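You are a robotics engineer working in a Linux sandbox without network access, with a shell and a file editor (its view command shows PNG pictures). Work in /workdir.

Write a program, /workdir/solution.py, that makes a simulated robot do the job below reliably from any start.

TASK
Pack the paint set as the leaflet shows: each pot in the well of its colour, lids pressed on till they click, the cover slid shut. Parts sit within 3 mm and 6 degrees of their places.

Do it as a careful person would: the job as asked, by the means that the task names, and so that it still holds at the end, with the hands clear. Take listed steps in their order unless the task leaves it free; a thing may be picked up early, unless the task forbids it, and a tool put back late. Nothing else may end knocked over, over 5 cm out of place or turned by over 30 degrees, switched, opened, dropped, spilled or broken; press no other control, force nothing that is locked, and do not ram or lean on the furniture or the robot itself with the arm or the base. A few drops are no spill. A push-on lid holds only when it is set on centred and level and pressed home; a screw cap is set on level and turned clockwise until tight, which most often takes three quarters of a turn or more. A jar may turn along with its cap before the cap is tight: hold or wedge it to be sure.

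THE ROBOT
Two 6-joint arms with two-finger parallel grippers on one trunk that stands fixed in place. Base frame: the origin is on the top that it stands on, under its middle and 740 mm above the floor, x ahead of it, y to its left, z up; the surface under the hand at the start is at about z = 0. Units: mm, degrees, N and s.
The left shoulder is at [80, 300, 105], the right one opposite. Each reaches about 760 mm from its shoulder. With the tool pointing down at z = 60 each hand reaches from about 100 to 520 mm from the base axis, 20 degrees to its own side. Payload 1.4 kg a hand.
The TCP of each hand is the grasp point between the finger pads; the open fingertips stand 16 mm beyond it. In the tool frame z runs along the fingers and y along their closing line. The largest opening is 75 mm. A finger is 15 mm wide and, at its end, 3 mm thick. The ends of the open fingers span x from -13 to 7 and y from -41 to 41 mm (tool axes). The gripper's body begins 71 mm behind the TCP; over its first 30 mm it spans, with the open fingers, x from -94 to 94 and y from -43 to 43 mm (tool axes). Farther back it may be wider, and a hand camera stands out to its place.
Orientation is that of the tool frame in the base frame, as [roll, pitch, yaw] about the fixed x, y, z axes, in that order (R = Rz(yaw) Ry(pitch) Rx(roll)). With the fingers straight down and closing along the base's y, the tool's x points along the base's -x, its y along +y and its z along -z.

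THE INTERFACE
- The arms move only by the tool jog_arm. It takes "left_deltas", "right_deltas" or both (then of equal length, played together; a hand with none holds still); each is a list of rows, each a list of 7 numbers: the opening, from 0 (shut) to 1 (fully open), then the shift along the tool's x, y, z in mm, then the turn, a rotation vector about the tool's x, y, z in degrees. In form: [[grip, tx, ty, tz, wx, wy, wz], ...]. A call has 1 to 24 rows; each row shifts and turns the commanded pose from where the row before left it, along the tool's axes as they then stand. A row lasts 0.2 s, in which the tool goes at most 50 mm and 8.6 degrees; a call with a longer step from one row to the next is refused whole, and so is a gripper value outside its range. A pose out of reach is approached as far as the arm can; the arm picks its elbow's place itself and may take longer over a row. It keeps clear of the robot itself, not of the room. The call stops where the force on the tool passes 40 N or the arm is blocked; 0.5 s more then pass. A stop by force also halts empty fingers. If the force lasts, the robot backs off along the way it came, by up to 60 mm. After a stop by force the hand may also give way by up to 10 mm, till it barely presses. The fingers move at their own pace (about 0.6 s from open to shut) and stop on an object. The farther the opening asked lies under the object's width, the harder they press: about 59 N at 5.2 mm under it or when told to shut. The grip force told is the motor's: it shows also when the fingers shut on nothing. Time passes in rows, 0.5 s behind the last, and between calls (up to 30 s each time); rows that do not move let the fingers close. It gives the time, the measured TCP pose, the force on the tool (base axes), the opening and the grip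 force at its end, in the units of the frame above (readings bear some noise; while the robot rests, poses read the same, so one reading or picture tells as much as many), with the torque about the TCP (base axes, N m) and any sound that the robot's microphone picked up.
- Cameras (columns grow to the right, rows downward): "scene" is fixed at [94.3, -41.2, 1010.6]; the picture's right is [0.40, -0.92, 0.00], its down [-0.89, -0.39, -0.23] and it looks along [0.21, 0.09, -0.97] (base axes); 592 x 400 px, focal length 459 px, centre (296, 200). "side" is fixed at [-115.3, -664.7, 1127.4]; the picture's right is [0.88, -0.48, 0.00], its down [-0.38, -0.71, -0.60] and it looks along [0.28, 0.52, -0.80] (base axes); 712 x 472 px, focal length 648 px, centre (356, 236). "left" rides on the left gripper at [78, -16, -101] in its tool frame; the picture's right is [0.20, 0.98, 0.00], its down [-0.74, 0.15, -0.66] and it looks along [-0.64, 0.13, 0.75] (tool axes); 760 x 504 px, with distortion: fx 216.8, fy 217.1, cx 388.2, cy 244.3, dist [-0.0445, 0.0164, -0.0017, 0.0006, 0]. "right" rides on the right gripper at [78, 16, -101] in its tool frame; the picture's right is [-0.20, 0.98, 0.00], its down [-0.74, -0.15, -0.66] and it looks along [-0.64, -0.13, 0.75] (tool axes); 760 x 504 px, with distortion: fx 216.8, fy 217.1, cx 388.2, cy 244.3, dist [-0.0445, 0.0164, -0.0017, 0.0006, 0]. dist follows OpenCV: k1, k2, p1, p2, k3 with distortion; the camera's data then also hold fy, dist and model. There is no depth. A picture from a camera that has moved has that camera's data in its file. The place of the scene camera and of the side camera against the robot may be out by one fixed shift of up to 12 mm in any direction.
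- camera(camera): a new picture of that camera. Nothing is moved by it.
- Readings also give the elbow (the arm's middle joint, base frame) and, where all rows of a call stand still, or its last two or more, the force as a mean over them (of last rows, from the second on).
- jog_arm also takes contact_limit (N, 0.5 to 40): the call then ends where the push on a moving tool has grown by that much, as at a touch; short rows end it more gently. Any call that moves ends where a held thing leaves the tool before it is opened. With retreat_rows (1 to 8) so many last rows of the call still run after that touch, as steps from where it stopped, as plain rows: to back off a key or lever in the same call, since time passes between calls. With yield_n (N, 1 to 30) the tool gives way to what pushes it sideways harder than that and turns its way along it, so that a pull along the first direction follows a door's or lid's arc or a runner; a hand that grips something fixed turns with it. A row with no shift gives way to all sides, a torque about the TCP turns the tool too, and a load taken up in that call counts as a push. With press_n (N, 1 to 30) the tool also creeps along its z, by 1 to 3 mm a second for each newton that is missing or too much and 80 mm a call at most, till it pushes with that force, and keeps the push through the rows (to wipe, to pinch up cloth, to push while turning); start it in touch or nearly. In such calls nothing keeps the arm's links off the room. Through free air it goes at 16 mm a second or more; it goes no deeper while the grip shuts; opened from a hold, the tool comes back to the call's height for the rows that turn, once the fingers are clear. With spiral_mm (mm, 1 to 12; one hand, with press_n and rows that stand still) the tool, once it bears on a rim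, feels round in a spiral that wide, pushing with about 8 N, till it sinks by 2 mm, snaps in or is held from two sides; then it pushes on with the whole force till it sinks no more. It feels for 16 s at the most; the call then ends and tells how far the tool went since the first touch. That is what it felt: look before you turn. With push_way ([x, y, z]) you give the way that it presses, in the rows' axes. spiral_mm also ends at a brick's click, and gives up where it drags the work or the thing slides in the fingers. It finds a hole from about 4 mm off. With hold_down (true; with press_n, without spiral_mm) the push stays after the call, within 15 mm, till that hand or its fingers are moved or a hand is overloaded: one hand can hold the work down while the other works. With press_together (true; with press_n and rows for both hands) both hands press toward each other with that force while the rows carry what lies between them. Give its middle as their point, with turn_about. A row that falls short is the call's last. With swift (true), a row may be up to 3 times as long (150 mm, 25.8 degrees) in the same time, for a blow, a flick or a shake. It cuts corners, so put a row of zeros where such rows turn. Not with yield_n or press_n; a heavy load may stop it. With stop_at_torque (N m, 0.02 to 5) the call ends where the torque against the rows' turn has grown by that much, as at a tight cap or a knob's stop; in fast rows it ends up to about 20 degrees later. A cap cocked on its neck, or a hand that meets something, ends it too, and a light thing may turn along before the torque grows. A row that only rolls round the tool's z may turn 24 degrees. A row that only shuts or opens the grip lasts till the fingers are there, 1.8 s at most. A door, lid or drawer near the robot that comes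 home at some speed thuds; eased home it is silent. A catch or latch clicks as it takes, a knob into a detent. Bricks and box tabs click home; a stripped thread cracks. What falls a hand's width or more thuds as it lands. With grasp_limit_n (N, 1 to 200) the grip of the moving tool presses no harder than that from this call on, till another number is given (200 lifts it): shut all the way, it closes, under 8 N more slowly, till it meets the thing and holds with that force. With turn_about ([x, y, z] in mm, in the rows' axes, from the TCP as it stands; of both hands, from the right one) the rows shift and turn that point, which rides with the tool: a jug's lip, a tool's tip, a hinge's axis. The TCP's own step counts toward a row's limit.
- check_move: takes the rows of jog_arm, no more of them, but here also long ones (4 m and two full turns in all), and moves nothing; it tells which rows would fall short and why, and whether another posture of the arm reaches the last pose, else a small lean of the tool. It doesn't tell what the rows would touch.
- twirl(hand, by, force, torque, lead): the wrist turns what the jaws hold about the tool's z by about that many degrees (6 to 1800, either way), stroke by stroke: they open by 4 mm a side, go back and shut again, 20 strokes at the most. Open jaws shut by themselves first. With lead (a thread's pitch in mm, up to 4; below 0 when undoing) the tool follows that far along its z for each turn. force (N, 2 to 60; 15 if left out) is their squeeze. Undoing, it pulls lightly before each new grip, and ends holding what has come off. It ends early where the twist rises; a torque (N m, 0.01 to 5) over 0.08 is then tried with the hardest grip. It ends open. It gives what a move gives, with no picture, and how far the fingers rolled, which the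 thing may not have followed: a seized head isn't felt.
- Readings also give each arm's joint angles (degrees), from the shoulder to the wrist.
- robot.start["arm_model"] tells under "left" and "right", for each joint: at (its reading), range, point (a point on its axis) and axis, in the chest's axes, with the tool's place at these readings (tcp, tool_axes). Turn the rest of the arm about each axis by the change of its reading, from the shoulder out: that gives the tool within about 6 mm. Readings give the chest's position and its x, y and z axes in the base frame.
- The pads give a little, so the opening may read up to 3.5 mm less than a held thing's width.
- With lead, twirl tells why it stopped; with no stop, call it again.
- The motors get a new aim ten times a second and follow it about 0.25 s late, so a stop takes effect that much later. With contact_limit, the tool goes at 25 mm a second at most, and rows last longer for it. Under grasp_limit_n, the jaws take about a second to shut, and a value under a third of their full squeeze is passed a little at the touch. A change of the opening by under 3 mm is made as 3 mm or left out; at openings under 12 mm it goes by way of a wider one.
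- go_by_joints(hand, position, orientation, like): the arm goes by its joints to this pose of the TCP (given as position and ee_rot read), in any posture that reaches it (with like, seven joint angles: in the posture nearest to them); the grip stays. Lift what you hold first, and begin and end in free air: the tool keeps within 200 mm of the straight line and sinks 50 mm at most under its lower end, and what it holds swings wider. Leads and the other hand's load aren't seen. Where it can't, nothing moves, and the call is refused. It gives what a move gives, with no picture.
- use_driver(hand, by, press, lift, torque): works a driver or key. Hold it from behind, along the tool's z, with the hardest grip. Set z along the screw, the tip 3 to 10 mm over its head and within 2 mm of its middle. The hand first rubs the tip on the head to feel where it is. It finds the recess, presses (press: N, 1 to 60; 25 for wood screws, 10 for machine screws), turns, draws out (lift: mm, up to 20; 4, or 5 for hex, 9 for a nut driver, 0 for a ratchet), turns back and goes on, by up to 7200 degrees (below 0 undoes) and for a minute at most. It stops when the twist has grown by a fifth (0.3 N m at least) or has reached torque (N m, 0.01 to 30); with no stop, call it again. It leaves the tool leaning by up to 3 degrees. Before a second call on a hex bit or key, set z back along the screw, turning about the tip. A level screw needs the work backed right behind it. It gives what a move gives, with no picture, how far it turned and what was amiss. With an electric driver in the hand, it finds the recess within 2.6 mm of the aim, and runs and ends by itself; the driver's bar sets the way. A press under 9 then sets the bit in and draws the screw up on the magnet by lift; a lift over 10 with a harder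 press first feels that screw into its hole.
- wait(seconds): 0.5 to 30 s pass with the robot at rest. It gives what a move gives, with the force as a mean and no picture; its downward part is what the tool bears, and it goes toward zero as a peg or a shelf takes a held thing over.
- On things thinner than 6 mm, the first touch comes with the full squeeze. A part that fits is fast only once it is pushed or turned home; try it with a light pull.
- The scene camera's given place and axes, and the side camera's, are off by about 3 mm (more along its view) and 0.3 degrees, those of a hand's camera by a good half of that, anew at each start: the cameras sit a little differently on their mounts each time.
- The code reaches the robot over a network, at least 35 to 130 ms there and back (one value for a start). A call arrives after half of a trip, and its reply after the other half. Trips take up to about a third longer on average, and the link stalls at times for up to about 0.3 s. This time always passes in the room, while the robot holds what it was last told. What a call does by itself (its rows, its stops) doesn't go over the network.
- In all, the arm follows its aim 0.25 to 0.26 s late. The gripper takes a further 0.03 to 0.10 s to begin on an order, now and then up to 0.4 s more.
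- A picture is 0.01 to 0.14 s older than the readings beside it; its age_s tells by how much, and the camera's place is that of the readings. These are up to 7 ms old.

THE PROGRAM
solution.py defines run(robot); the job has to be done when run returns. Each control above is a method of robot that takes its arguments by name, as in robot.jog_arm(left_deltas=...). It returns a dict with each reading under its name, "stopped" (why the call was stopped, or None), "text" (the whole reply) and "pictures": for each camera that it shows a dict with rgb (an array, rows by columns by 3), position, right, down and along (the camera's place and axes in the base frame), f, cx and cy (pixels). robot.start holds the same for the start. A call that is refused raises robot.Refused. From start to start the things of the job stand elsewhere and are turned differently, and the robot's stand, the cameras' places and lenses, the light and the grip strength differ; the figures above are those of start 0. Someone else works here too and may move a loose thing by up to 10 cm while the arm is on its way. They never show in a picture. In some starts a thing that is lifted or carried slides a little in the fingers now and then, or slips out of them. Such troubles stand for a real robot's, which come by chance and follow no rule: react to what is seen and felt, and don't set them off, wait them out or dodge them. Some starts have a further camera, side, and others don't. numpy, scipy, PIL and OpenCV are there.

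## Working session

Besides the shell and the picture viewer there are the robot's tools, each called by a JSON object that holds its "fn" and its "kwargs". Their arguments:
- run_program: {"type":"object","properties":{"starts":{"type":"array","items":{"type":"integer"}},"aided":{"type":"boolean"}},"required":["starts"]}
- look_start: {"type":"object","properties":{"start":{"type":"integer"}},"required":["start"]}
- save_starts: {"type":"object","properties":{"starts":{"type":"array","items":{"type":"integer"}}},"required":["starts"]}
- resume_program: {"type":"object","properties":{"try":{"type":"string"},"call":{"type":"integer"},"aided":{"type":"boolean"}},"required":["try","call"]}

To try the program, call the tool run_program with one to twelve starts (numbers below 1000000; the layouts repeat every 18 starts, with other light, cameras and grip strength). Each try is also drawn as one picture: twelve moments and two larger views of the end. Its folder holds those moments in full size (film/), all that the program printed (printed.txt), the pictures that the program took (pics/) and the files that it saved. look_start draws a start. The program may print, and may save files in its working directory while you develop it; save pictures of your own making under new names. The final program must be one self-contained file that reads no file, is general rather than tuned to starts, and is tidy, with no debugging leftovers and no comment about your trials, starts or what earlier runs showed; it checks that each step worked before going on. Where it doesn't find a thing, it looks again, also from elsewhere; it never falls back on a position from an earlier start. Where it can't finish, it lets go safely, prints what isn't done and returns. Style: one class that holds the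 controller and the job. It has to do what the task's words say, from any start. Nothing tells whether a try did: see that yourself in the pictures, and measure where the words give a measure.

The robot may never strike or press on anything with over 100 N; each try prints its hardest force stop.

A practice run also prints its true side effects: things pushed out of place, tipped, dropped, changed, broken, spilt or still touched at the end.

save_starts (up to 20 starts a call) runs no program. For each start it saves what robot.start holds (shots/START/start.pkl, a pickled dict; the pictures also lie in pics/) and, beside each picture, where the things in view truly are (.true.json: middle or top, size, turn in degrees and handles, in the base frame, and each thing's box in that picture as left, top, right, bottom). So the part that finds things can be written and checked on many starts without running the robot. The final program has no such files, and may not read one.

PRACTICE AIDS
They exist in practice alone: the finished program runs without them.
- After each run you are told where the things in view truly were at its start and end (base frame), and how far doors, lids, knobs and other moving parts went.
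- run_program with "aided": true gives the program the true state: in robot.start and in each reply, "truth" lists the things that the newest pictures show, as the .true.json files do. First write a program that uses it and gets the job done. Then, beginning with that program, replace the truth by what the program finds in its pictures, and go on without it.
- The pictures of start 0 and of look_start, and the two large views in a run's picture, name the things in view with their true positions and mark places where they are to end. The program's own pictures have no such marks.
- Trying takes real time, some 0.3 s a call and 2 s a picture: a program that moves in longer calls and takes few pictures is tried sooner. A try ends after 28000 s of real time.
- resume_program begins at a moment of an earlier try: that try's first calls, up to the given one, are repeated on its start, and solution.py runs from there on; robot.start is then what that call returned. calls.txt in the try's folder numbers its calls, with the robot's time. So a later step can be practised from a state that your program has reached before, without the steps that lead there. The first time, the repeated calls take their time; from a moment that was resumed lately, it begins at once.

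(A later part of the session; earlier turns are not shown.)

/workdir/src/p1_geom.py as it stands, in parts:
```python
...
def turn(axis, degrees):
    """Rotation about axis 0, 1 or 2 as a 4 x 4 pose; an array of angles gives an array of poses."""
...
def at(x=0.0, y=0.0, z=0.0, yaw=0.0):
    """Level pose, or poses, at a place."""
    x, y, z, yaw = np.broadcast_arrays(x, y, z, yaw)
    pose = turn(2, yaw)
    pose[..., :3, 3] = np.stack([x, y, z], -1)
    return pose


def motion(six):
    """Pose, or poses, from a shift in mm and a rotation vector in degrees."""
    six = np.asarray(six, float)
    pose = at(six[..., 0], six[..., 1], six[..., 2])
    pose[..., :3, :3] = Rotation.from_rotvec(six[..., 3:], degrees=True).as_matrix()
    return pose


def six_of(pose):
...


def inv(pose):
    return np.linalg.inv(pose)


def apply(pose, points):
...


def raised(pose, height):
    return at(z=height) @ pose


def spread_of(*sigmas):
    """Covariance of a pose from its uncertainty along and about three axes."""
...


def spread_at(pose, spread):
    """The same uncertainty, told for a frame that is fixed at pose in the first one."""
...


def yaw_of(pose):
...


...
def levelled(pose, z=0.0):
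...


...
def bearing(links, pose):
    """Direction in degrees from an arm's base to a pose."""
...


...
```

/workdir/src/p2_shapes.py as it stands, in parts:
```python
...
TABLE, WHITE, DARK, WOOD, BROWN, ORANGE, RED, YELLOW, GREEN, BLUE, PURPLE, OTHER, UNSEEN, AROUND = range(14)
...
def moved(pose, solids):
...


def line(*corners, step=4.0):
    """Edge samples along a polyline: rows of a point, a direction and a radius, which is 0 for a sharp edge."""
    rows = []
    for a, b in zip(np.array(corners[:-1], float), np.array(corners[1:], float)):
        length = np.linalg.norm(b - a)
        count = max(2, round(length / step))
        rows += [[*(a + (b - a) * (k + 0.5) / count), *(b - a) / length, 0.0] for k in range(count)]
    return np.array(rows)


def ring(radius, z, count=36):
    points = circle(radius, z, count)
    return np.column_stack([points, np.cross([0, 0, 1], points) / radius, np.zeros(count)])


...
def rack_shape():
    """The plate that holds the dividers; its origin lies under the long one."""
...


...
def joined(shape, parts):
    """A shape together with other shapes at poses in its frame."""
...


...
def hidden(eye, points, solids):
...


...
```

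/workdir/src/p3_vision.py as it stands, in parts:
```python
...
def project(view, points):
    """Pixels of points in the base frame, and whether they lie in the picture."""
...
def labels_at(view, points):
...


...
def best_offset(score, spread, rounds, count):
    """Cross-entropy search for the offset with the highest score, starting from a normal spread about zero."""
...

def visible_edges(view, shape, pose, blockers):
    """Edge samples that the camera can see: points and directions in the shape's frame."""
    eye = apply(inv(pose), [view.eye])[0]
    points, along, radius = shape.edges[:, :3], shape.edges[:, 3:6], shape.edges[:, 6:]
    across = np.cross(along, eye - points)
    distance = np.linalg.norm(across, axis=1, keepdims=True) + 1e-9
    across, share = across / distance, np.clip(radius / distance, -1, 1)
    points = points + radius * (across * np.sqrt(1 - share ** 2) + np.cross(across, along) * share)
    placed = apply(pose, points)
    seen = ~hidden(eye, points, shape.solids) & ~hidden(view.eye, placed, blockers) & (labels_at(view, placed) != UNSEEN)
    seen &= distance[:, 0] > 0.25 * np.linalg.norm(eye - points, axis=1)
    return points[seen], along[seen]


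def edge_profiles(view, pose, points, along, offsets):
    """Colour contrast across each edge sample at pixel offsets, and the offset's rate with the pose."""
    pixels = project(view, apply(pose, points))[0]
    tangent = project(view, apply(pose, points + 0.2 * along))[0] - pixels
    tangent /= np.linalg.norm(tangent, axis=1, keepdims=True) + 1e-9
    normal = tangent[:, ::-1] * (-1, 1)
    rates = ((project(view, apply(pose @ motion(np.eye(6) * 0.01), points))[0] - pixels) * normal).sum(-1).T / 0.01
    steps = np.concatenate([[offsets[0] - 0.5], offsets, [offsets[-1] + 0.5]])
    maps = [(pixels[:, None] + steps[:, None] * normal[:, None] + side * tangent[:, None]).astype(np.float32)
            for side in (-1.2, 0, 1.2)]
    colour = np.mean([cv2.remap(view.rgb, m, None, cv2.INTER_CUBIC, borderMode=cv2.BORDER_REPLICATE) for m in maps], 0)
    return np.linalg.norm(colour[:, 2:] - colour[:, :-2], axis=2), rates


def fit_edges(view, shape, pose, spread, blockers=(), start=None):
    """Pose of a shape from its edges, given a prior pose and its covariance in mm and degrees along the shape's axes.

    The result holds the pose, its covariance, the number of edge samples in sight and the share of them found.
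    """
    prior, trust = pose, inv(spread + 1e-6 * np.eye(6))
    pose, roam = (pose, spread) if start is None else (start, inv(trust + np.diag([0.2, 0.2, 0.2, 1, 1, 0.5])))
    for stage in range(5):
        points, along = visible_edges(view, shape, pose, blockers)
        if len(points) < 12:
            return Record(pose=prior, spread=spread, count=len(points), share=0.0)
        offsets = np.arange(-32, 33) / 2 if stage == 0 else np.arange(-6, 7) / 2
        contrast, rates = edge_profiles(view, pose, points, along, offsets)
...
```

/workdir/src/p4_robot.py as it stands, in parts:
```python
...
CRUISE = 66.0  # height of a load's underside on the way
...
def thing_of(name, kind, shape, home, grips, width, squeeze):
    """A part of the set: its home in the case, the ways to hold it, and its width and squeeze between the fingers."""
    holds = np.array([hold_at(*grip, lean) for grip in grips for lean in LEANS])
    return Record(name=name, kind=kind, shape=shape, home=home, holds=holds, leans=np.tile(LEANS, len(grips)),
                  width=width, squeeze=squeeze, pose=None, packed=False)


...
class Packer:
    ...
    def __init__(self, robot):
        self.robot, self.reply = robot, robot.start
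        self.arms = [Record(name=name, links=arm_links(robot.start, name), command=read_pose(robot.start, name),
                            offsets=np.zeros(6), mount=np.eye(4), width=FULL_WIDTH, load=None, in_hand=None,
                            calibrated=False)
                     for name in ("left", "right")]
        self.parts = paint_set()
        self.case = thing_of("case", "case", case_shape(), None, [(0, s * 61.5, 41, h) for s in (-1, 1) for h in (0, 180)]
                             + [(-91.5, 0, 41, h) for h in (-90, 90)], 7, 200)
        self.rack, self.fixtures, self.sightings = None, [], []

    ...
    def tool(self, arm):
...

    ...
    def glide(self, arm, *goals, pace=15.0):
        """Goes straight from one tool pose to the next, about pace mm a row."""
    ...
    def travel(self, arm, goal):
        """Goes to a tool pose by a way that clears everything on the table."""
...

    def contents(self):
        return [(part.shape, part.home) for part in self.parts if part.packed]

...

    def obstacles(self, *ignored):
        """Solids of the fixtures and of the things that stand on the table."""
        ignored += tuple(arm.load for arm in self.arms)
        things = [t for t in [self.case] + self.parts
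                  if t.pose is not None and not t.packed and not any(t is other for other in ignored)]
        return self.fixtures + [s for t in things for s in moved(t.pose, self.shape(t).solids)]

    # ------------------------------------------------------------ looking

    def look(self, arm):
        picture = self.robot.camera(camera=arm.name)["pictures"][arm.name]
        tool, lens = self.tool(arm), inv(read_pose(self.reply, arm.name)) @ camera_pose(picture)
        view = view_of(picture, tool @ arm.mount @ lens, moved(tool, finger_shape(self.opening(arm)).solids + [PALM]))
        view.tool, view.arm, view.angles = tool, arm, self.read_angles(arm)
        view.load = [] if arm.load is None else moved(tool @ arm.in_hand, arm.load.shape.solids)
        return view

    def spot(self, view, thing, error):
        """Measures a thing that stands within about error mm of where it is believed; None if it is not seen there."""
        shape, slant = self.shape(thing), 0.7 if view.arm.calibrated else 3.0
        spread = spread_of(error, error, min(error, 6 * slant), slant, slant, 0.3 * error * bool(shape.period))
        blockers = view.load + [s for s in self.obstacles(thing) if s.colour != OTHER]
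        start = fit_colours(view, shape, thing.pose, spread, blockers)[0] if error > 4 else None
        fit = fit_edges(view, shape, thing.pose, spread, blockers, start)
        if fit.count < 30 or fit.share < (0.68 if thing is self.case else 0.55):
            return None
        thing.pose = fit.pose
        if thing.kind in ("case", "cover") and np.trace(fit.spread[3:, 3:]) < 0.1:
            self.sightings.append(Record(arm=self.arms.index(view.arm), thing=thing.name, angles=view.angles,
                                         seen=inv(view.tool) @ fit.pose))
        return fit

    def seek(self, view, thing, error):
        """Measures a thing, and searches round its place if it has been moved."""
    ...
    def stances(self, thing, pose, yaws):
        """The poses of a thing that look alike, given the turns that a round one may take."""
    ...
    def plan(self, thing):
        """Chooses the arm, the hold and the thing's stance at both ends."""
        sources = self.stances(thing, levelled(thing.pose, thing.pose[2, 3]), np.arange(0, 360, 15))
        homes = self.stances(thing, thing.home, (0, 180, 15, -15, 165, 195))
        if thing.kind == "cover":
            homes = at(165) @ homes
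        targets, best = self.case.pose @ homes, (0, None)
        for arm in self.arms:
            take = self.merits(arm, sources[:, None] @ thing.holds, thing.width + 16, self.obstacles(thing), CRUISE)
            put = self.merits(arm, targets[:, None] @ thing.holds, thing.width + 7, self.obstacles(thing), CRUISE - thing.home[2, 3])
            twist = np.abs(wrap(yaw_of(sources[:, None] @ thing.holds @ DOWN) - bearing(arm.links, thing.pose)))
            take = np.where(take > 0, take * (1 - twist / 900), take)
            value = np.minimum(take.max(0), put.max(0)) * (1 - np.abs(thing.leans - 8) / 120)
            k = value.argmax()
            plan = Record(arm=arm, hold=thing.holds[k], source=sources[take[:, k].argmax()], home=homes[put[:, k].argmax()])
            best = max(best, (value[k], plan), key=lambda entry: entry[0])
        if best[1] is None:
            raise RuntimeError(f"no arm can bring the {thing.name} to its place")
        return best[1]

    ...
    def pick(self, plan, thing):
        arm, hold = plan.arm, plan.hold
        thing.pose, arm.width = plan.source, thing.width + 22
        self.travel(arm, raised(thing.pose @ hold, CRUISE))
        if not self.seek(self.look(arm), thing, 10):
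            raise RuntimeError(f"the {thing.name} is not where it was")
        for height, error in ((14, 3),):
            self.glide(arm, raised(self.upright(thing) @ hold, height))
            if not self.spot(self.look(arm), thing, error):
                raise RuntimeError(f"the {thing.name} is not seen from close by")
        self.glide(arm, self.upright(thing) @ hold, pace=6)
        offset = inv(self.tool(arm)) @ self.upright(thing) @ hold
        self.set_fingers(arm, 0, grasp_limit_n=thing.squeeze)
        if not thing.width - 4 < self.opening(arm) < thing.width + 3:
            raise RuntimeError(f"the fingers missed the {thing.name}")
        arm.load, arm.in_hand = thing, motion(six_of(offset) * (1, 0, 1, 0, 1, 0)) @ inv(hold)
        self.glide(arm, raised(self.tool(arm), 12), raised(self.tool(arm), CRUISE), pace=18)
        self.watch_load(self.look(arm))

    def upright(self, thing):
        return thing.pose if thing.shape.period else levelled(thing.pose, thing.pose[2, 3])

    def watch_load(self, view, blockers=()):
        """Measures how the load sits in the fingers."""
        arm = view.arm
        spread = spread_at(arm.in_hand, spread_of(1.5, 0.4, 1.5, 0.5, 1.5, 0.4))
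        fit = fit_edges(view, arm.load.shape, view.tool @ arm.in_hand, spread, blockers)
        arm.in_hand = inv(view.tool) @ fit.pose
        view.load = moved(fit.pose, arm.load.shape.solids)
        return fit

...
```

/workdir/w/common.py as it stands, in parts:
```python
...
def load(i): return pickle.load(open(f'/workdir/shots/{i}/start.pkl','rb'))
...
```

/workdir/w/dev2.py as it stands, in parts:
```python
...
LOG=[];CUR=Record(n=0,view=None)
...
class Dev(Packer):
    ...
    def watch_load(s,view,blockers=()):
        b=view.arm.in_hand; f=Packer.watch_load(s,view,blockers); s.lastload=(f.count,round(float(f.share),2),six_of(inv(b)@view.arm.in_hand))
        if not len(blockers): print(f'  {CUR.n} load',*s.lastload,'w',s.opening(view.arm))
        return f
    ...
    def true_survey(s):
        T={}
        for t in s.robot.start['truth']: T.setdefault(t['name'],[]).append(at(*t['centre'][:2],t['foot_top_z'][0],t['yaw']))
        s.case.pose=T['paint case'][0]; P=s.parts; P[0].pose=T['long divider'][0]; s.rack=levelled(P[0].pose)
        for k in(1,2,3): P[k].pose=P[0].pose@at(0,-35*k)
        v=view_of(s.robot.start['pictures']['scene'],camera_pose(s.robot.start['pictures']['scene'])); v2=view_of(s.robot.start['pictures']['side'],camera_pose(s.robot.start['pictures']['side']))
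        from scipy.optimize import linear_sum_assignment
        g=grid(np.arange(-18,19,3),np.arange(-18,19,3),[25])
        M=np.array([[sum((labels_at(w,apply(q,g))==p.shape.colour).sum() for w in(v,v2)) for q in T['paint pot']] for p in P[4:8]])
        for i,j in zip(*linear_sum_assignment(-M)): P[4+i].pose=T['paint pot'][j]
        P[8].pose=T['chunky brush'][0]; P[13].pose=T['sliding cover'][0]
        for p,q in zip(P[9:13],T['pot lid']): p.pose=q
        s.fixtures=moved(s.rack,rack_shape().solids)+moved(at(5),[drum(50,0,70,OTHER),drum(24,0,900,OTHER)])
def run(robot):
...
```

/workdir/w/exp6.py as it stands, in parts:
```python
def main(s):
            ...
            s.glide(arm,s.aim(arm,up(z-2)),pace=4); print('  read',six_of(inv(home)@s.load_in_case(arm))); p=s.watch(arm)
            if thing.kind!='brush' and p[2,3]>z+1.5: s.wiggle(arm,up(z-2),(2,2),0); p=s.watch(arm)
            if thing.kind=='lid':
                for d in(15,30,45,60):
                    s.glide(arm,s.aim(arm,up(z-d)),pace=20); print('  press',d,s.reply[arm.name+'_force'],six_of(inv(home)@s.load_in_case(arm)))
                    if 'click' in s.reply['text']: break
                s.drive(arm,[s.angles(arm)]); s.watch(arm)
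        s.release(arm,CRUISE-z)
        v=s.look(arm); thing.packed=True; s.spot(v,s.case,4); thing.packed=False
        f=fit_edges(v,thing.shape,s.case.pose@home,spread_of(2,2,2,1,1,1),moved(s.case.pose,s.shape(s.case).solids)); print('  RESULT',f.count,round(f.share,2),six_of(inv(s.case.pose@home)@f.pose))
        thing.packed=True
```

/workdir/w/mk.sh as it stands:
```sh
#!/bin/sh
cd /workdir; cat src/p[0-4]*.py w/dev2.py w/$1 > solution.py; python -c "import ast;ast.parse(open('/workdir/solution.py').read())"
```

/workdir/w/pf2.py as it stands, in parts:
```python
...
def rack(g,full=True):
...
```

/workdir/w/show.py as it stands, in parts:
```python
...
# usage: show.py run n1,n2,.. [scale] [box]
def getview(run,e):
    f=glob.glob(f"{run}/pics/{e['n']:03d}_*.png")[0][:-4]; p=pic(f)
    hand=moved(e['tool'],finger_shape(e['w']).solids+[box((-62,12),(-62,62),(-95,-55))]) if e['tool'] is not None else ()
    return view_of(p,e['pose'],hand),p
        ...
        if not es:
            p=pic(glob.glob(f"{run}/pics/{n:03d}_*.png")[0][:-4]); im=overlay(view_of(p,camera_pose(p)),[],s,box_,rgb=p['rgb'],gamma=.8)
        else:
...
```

View /workdir/w/m.png

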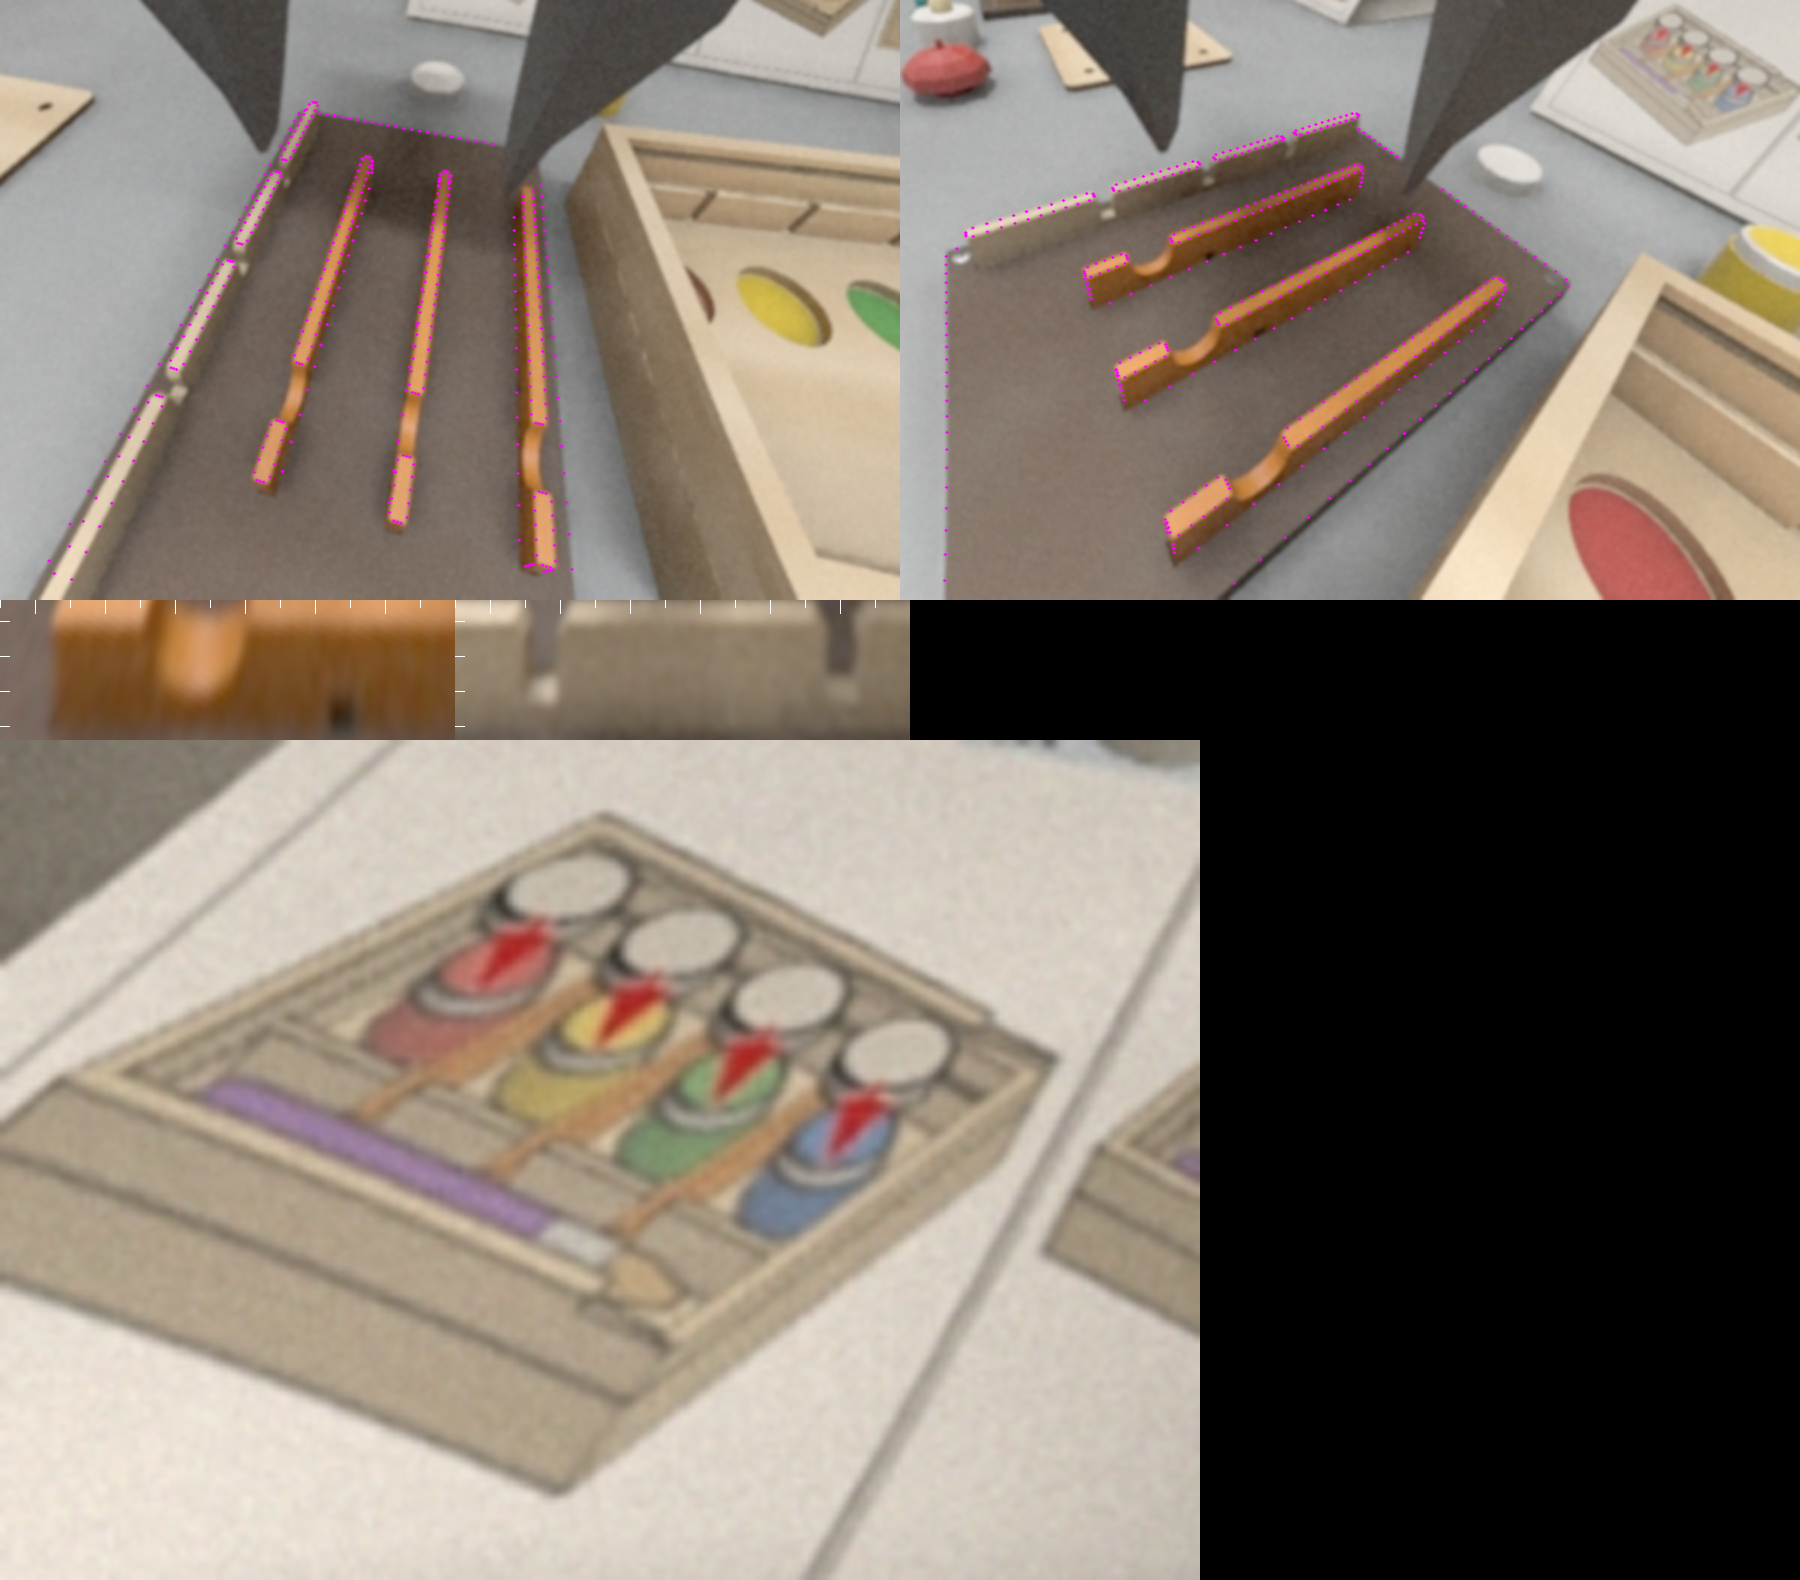

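```bash
cd /workdir/w; echo "import os
if os.path.exists('/workdir/w/m.png'): os.remove('/workdir/w/m.png')" >> lib.py; ls ../runs/008_start0/pics/*.png | xargs -n1 basename | tr '\n' ' '
```

```text
000_left.png 000_right.png 000_scene.png 000_side.png 002_left.png 004_left.png 007_left.png 009_left.png 012_left.png 014_left.png 017_left.png 019_left.png 022_left.png 025_right.png 028_right.png 030_right.png 033_right.png 035_right.png 038_right.png 040_right.png 043_right.png 045_right.png 049_left.png 051_left.png 056_left.png 059_left.png 061_left.png 064_left.png 066_left.png 069_left.png 
```

```bash
cd /workdir/w; python - <<'E'
s=open('show.py').read()
s=s.replace('''def getview(run,e):
    f=glob.glob(f"{run}/pics/{e['n']:03d}_*.png")[0][:-4]; p=pic(f)''','''def picof(run,n):
    ns=[int(l.split()[0]) for l in open(run+'/calls.txt') if l.strip().endswith('camera')]
    fs=sorted([f for f in glob.glob(run+'/pics/*.png') if '/000_' not in f],key=lambda f:int(f.split('/')[-1].split('_')[0]))
    return pic(fs[ns.index(n)][:-4])
def getview(run,e):
    p=picof(run,e['n'])''').replace('''p=pic(glob.glob(f"{run}/pics/{n:03d}_*.png")[0][:-4])''','p=picof(run,n)')
open('show.py','w').write(s)
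E
python show.py 008 42,46,48,50,52,56 1.4
```

```text
(no output)
```

View /workdir/w/m.png

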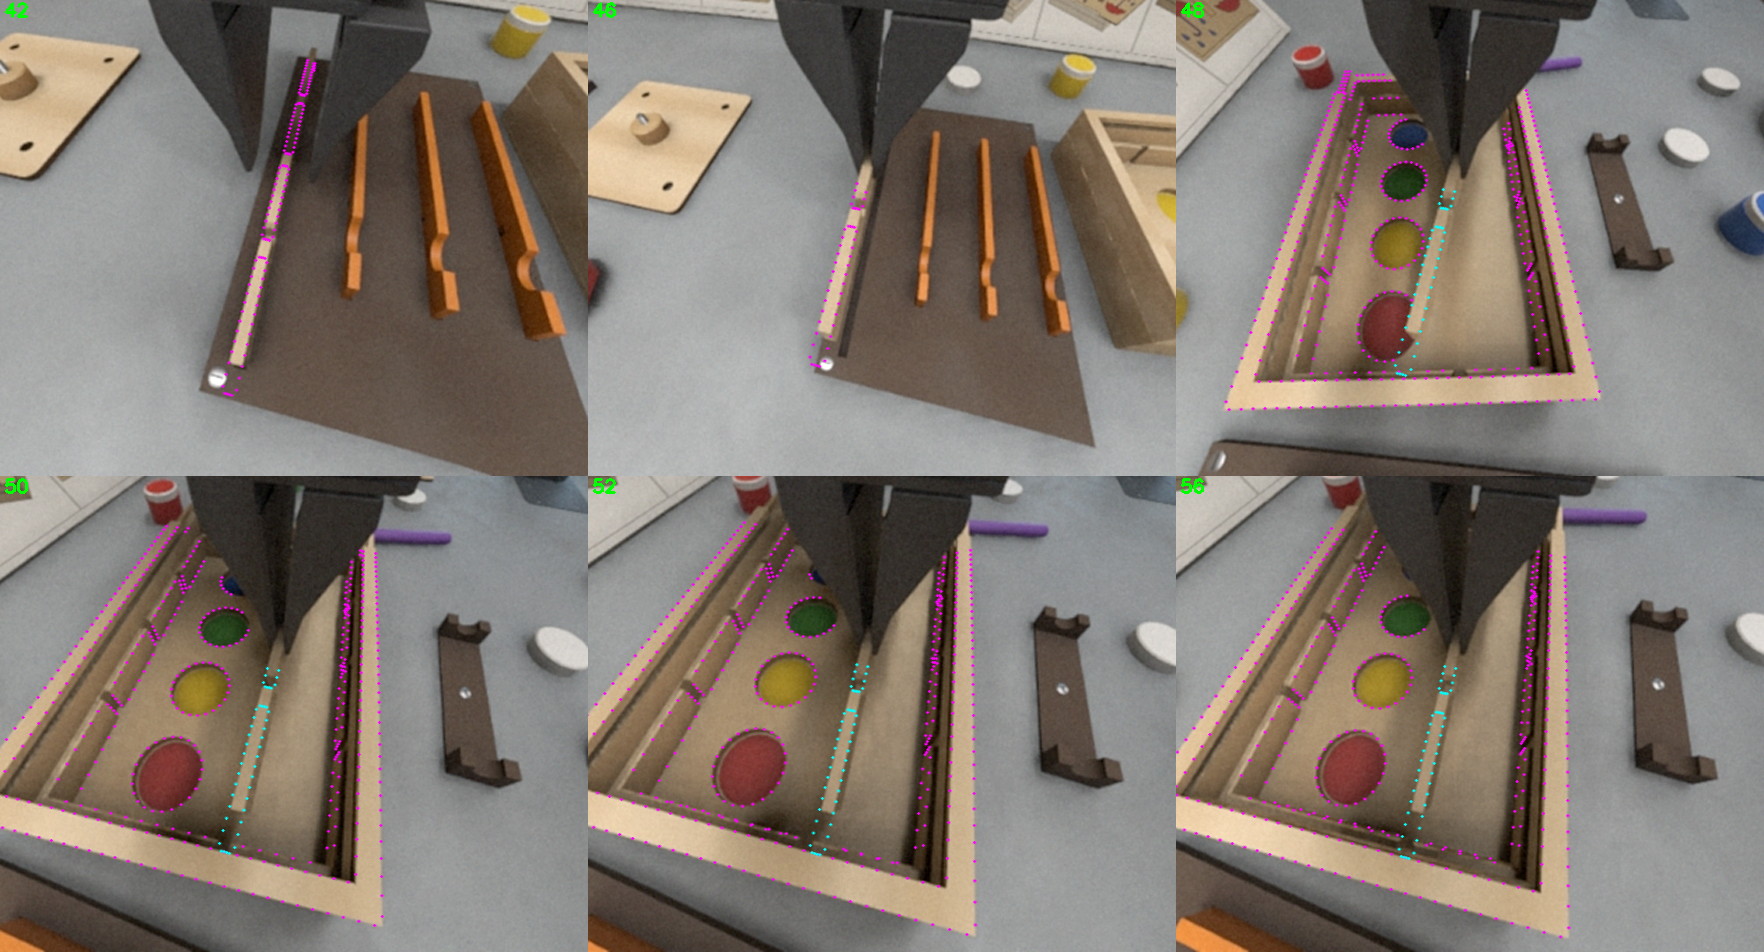

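```bash
cd /workdir/src; python - <<'E'
def sub(f,*pairs):
    s=open(f).read()
    for a,b in zip(pairs[::2],pairs[1::2]):
        assert s.count(a)==1,(s.count(a),a); s=s.replace(a,b)
    open(f,'w').write(s)
open('../w/ed.py','w').write('''def sub(f,*pairs):
    f='/workdir/'+f; s=open(f).read()
    for a,b in zip(pairs[::2],pairs[1::2]):
        assert s.count(a)==1,(s.count(a),a); s=s.replace(a,b)
    open(f,'w').write(s)
def between(f,a,b,new):
    f='/workdir/'+f; s=open(f).read(); i=s.index(a); j=s.index(b,i) if b else len(s)
    open(f,'w').write(s[:i]+new+s[j:])
''')
E
cd ../w; python - <<'E'
from ed import *
sub('src/p2_shapes.py','rows of a point, a direction and a radius, which is 0 for a sharp edge','rows of a point, the stretch it stands for, and a radius (0 for a sharp edge)',
'*(b - a) / length, 0.0]','*(b - a) / count, 0.0]','np.cross([0, 0, 1], points) / radius,','np.cross([0, 0, 2 * np.pi / count], points),')
between('src/p3_vision.py','def visible_edges',None,'''def visible_edges(view, shape, pose, blockers):
    """Edge samples that the camera can see: points and stretches in the shape's frame."""
    eye = apply(inv(pose), [view.eye])[0]
    points, stretch, radius = shape.edges[:, :3], shape.edges[:, 3:6], shape.edges[:, 6:]
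    along = stretch / np.linalg.norm(stretch, axis=1, keepdims=True)
    across = np.cross(along, eye - points)
    distance = np.linalg.norm(across, axis=1, keepdims=True) + 1e-9
    across, share = across / distance, np.clip(radius / distance, -1, 1)
    points = points + radius * (across * np.sqrt(1 - share ** 2) + np.cross(across, along) * share)
    placed = apply(pose, points)
    seen = ~hidden(eye, points, shape.solids) & ~hidden(view.eye, placed, blockers) & (labels_at(view, placed) != UNSEEN)
    seen &= distance[:, 0] > 0.25 * np.linalg.norm(eye - points, axis=1)
    return points[seen], stretch[seen]


def edge_profiles(view, pose, points, stretch, offsets):
    """For each edge sample: the colour contrast across it at pixel offsets, its rate with the pose, and its weight."""
    pixels = project(view, apply(pose, points))[0]
    tangent = (project(view, apply(pose, points + 0.1 * stretch))[0] - pixels) * 10
    length = np.linalg.norm(tangent, axis=1) + 1e-9
    tangent /= length[:, None]
    normal = tangent[:, ::-1] * (-1, 1)
    rates = ((project(view, apply(pose @ motion(np.eye(6) * 0.01), points))[0] - pixels) * normal).sum(-1).T / 0.01
    steps = np.concatenate([[offsets[0] - 0.5], offsets, [offsets[-1] + 0.5]])
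    maps = [(pixels[:, None] + steps[:, None] * normal[:, None] + side * tangent[:, None]).astype(np.float32)
            for side in (-1.2, 0, 1.2)]
    colour = np.mean([cv2.remap(view.rgb, m, None, cv2.INTER_CUBIC, borderMode=cv2.BORDER_REPLICATE) for m in maps], 0)
    weights = np.minimum(length / 2.5, 1)
    return np.linalg.norm(colour[:, 2:] - colour[:, :-2], axis=2), rates, weights * min(1, 80 / weights.sum())


def snap_to_edges(view, shape, pose, prior, trust, blockers):
    """Draws a pose onto the nearest edges in the picture, held back by the prior pose."""
    offsets = np.arange(-6, 7) / 2
    fit = Record(pose=prior, spread=inv(trust), count=0, share=0.0, score=-np.inf)
    for _ in range(3):
        points, stretch = visible_edges(view, shape, pose, blockers)
        if len(points) < 12:
            return fit
        contrast, rates, worth = edge_profiles(view, pose, points, stretch, offsets)
        left, middle, right = contrast[:, :-2], contrast[:, 1:-1], contrast[:, 2:]
        peaks = (middle >= left) & (middle > right) & (middle > 4)
        index = np.arange(len(points)), (peaks * np.minimum(middle, 25) * np.exp(-offsets[1:-1] ** 2 / 4)).argmax(1)
        a, b, c = left[index], middle[index], right[index]
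        miss = offsets[1:-1][index[1]] + np.clip(0.25 * (a - c) / np.minimum(a - 2 * b + c, -1e-6), -0.5, 0.5)
        six, away = np.zeros(6), six_of(inv(prior) @ pose)
        for _ in range(5):
            weights = worth * peaks[index] * b / (b + 6) / (0.3 ** 2 + 0.5 * (miss - rates @ six) ** 2)
            normal = trust + rates.T @ (weights[:, None] * rates)
            six = np.linalg.solve(normal, rates.T @ (weights * miss) - trust @ away)
        pose, miss = pose @ motion(six), miss - rates @ six
    score = 3 * worth @ (peaks[index] * b / (b + 12) * np.exp(-miss ** 2)) - 0.5 * (six + away) @ trust @ (six + away)
    share = np.average(peaks[index] & (np.abs(miss) < 0.8), weights=worth)
    return Record(pose=pose, spread=inv(normal), count=len(points), share=share, score=score)


def fit_edges(view, shape, prior, spread, blockers=(), start=None):
    """Pose of a shape from its edges, given a prior pose and its covariance in mm and degrees along the shape's axes.

    The result holds the pose, its covariance, the number of edge samples in sight and the share of them found.
    """
    trust = inv(spread + 1e-6 * np.eye(6))
    pose, roam = (prior, spread) if start is None else (start, inv(trust + np.diag([0.1, 0.1, 0.1, 0.3, 0.3, 0.3])))
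    starts = [pose]
    points, stretch = visible_edges(view, shape, pose, blockers)
    if len(points) >= 12:
        contrast, rates, worth = edge_profiles(view, pose, points, stretch, np.arange(-32, 33) / 2)
        strength = cv2.GaussianBlur(contrast / (contrast + 12), (0, 0), 1.0, sigmaY=0.01)
        rows, away = np.arange(len(points)), six_of(inv(prior) @ pose)

        def score(six):
            columns = np.clip(six @ rates.T * 2 + 32.5, 0, 64).astype(int)
            return 3 * strength[rows, columns] @ worth - 0.5 * ((six + away) @ trust * (six + away)).sum(1)

        starts += [pose @ motion(best_offset(score, roam * scale, 10, 600)) for scale in (1.0, 0.3)]
    return max((snap_to_edges(view, shape, pose, prior, trust, blockers) for pose in starts), key=lambda fit: fit.score)
''')
sub('src/p4_robot.py','pose=None, packed=False)','pose=None, holder=None, seat=None)',
'''        self.rack, self.fixtures, self.sightings = None, [], []''','''        self.rack = thing_of("rack", "rack", rack_shape(), None, [], 0, 0)
        for k, divider in enumerate(self.parts[:4]):
            divider.holder, divider.seat = self.rack, at(0, -35 * k, 3)
        self.fixtures, self.sightings = [], []''',
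'''thing.kind in ("case", "cover")''','''thing.kind in ("case", "cover", "rack")''',
'''        if not self.seek(self.look(arm), thing, 10):
            raise RuntimeError(f"the {thing.name} is not where it was")
        for height, error in ((14, 3),):
            self.glide(arm, raised(self.upright(thing) @ hold, height))
            if not self.spot(self.look(arm), thing, error):
                raise RuntimeError(f"the {thing.name} is not seen from close by")
        self.glide(arm, self.upright(thing) @ hold, pace=6)
        offset = inv(self.tool(arm)) @ self.upright(thing) @ hold
''','''        if not self.seek(self.look(arm), thing.holder or thing, 10):
            raise RuntimeError(f"the {thing.name} is not where it was")
        self.glide(arm, raised(self.place_of(thing) @ hold, 12))
        if not self.spot(self.look(arm), thing.holder or thing, 2.5):
            raise RuntimeError(f"the {thing.name} is not seen from close by")
        self.glide(arm, self.place_of(thing) @ hold, pace=6)
        offset = inv(self.tool(arm)) @ self.place_of(thing) @ hold
''',
'''        arm.load, arm.in_hand = thing, motion''','''        thing.holder = None
        arm.load, arm.in_hand = thing, motion''',
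'''    def upright(self, thing):
        return thing.pose if thing.shape.period else levelled(thing.pose, thing.pose[2, 3])

''','',
'''        sources = self.stances(thing, levelled(thing.pose, thing.pose[2, 3]), np.arange(0, 360, 15))''','''        source = self.place_of(thing)
        sources = self.stances(thing, levelled(source, source[2, 3]), np.arange(0, 360, 15))''',
'bearing(arm.links, thing.pose)))','bearing(arm.links, source)))',
'''        thing.pose, arm.width = plan.source, thing.width + 22
        self.travel(arm, raised(thing.pose @ hold, CRUISE))''','''        if thing.holder:
            thing.seat = thing.seat @ turn(2, 180 * round(yaw_of(inv(self.place_of(thing)) @ plan.source) / 180))
        thing.pose, arm.width = plan.source, thing.width + 22
        self.travel(arm, raised(plan.source @ hold, CRUISE))''',
'''        spread = spread_at(arm.in_hand, spread_of(1.5, 0.4, 1.5, 0.5, 1.5, 0.4))
        fit = fit_edges(view, arm.load.shape, view.tool @ arm.in_hand, spread, blockers)
''','''        firm, slid = [fit_edges(view, arm.load.shape, view.tool @ arm.in_hand,
                                spread_at(arm.in_hand, spread_of(shift, 0.3, shift, 0.3, swing, 0.25)), blockers)
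                      for shift, swing in ((0.35, 0.25), (3.0, 4.0))]
        fit = slid if slid.score > firm.score + 12 else firm
''')
between('src/p4_robot.py','    def contents','    # ------------------------------------------------------------ looking','''    def place_of(self, thing):
        return thing.holder.pose @ thing.seat if thing.holder else thing.pose

    def shape(self, thing):
        """A thing's shape with all that it holds."""
        return joined(thing.shape, [(part.shape, part.seat) for part in self.parts if part.holder is thing])

    def obstacles(self, *ignored):
        """Solids of the fixtures and of the things on the table."""
        ignored += tuple(arm.load for arm in self.arms)
        things = [t for t in [self.case, self.rack] + self.parts if self.place_of(t) is not None
                  and not any(other is t or other and other is t.holder for other in ignored)]
        return self.fixtures + [s for t in things for s in moved(self.place_of(t), t.shape.solids)]

''')
sub('w/dev2.py',"P[0].pose=T['long divider'][0]; s.rack=levelled(P[0].pose)\n        for k in(1,2,3): P[k].pose=P[0].pose@at(0,-35*k)","s.rack.pose=levelled(T['long divider'][0])","moved(s.rack,rack_shape().solids)+","",
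"s.lastload=(f.count,round(float(f.share),2),six_of(inv(b)@view.arm.in_hand))","s.lastload=(f.count,round(float(f.share),2),six_of(inv(b)@view.arm.in_hand),'slid %.0f'%(LOG[-1]['fit'].score-LOG[-2]['fit'].score),six_of(inv(view.tool@b)@LOG[-1]['fit'].pose))")
sub('w/exp6.py',"thing.packed=True; s.spot(v,s.case,4); thing.packed=False","thing.holder,thing.seat=s.case,home; s.spot(v,s.case,4); thing.holder=None","        thing.packed=True\n","        thing.holder=s.case\n")
E
./mk.sh exp6.py
```

```text
(no output)
```

{"fn": "run_program", "kwargs": {"starts": [0], "aided": true}}

```text
start 0: the program ran to its end; ended at 116 s after 77 calls; force stops 0; side effects: paints cross is still touched; picture: runs/009_start0/film.png
truly, at the start (base frame, mm): paint case middle [318.0, 82.0, 26.0], turned -85.0 degrees; long divider middle [300.0, 312.0, 14.0], turned 0.0 degrees; short divider middle [300.0, 277.0, 14.0], turned 0.0 degrees; short divider middle [300.0, 242.0, 14.0], turned 0.0 degrees; short divider middle [300.0, 207.0, 14.0], turned 0.0 degrees; paint pot middle [446.0, -49.0, 16.0], turned 110.0 degrees; paint pot middle [462.0, 154.0, 16.0], turned 57.0 degrees; paint pot middle [353.0, -139.0, 16.0], turned 165.0 degrees; paint pot middle [113.0, 81.0, 16.0], turned 134.0 degrees; chunky brush middle [263.0, -71.0, 6.0], turned 15.0 degrees; sliding cover middle [267.0, -298.0, 10.0], turned -83.0 degrees; pot lid middle [448.0, 254.0, 6.0], turned 48.0 degrees; pot lid middle [59.0, -71.0, 6.0], turned -174.0 degrees; pot lid middle [225.0, -152.0, 6.0], turned 53.0 degrees; pot lid middle [128.0, 14.0, 6.0], turned 124.0 degrees; umbrella piece middle [363.0, -506.0, 141.0], turned -70.0 degrees
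truly, at the end (base frame, mm): paint case middle [317.0, 81.0, 26.0], turned -84.0 degrees; long divider middle [301.0, 79.0, 21.0], turned -84.0 degrees; short divider middle [312.0, 124.0, 40.0], turned 6.0 degrees; short divider middle [300.0, 242.0, 14.0], turned 0.0 degrees; short divider middle [300.0, 207.0, 14.0], turned 0.0 degrees; paint pot middle [446.0, -49.0, 16.0], turned 110.0 degrees; paint pot middle [462.0, 154.0, 16.0], turned 57.0 degrees; paint pot middle [353.0, -139.0, 16.0], turned 165.0 degrees; paint pot middle [113.0, 81.0, 16.0], turned 134.0 degrees; chunky brush middle [263.0, -71.0, 6.0], turned 15.0 degrees; sliding cover middle [267.0, -298.0, 10.0], turned -83.0 degrees; pot lid middle [448.0, 254.0, 6.0], turned 48.0 degrees; pot lid middle [59.0, -71.0, 6.0], turned -174.0 degrees; pot lid middle [225.0, -152.0, 6.0], turned 53.0 degrees; pot lid middle [128.0, 14.0, 6.0], turned 124.0 degrees; large raindrop piece middle [247.0, -505.0, 141.0], turned -105.0 degrees
ot case OK 572 0.97 [ 4.3  3.1  3.4  1.3  0.7 -0.9] z 3.4
  35 spot case OK 539 0.93 [-2.1 -0.8  4.6  0.9  1.1  0.2] z 4.6
right [-0.2 -0.6  1.   1.2 -0.1 -1.2] [ 2.  -0.  -0.8]
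== long divider left lean 0.0 home yaw 0.0
  40 spot rack OK 561 0.96 [-7.8  0.3 -1.3  1.3  0.6 -0.3] z -1.3
  42 spot rack OK 472 0.94 [ 0.9 -2.3  0.  -0.1 -0.1 -0.3] z -1.4
  46 load 46 0.97 [ 0.8  0.2  0.2 -0.  -0.  -0.1] slid 3 [ 1.4  0.1  1.3 -0.  -1.3 -0.2] w 3.1
  48 spot case OK 511 0.93 [ 4.3  2.8  0.6 -0.5  0.1 -1.1] z 0.6
  48 watch [ -4.1  -5.2  55.3   0.   -0.2 -13. ] | load 47 0.94 [-0.1  0.3 -0.2  0.  -0.1 -0.1] slid 5 [ 2.3  0.1  1.7 -0.  -1.  -0.2]
  50 watch [-0.6 -3.1 26.6 -0.5  0.4 -0.5] | load 48 0.9 [ 0.8 -0.1 -0.4 -0.  -0.1  0. ] slid 7 [ 1.   0.1 -1.9  0.  -0.5 -0. ]
  read [ 0.2 -0.8 16.7  0.1 -0.1 -0. ]
  52 watch [-0.1 -0.4 17.1 -0.1 -0.1  0.1] | load 46 0.89 [ 0.4 -0.  -0.2 -0.  -0.1  0. ] slid 7 [ 0.4  0.3 -2.5  0.   0.  -0. ]
  54 watch [-1.2  0.  13.5  0.2 -0.   0. ] | load 43 0.94 [-0.6  0.2 -0.3  0.  -0.   0. ] slid 10 [ 1.4  0.1  0.3 -0.   0.  -0. ]
  56 watch [-1.  -0.1 -2.3 -0.  -0.  -0.1] | load 42 0.94 [-0.2 -0.1 -0.1 -0.   0.  -0.1] slid 7 [ 2.  -0.2  1.  -0.  -0.  -0.1]
  RESULT 76 0.97 [-0.4 -0.4  1.  -0.3  0.8  0.1]
== short divider 1 left lean 6.0 home yaw 90.0
  61 spot rack OK 383 0.97 [-0.1  1.7  0.9 -0.1 -0.1  0.5] z -0.4
  63 spot rack OK 378 0.9 [ 0.1 -1.4 -0.3  0.   0.1 -0.2] z -0.8
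  67 load 50 0.94 [ 0.8  0.3  0.5 -0.2  0.  -0.1] slid -1 [ 1.   0.2  1.  -0.  -0.5 -0.2] w 3.0
  69 watch [ -0.9  -2.7  57.   -0.6   0.2 -20. ] | load 49 0.94 [ 0.5 -0.4  0.  -0.3 -0.1  0. ] slid 1 [ 1.3 -0.3 -0.1 -0.1 -1.2 -0.2]
  71 watch [ 0.1 -0.  26.8  0.3 -0.5 -0.7] | load 37 1.0 [-0.6  0.3  0.  -0.  -0.1 -0.1] slid 3 [ 0.1  0.2  1.1 -0.  -1.8 -0.3]
  read [-0.   0.2 18.4  0.3 -0.  -0.1]
  73 watch [ 0.3  1.1 19.1  0.3 -0.1  0. ] | load 32 0.95 [ 0.   0.2  0.2 -0.  -0.   0. ] slid -4 [ 1.   0.1  0.9 -0.  -1.8 -0.2]
  75 watch [-0.1  0.4 18.7  0.  -0.1  0.5] | load 25 1.0 [ 0.1 -0.3  0.  -0.  -0.1  0.2] slid 6 [ 2.4 -0.1 -1.3 -0.  -2.1 -0.1]
  77 watch [ 0.5  0.4 18.3 -0.2 -0.1  0.3] | load 30 0.87 [ 0.4  0.1 -0.2 -0.   0.   0. ] slid 2 [ 1.5  0.2 -0.8 -0.  -1.2 -0.2]
Traceback (most recent call last):
  File "solution.py", line 976, in run
    try: main(s)
         ~~~~^^^
  File "solution.py", line 1001, in main
    if p[2,3]>27: raise RuntimeError('stuck')
                  ^^^^^^^^^^^^^^^^^^^^^^^^^^^
RuntimeError: stuck
real 123.36435723304749
```

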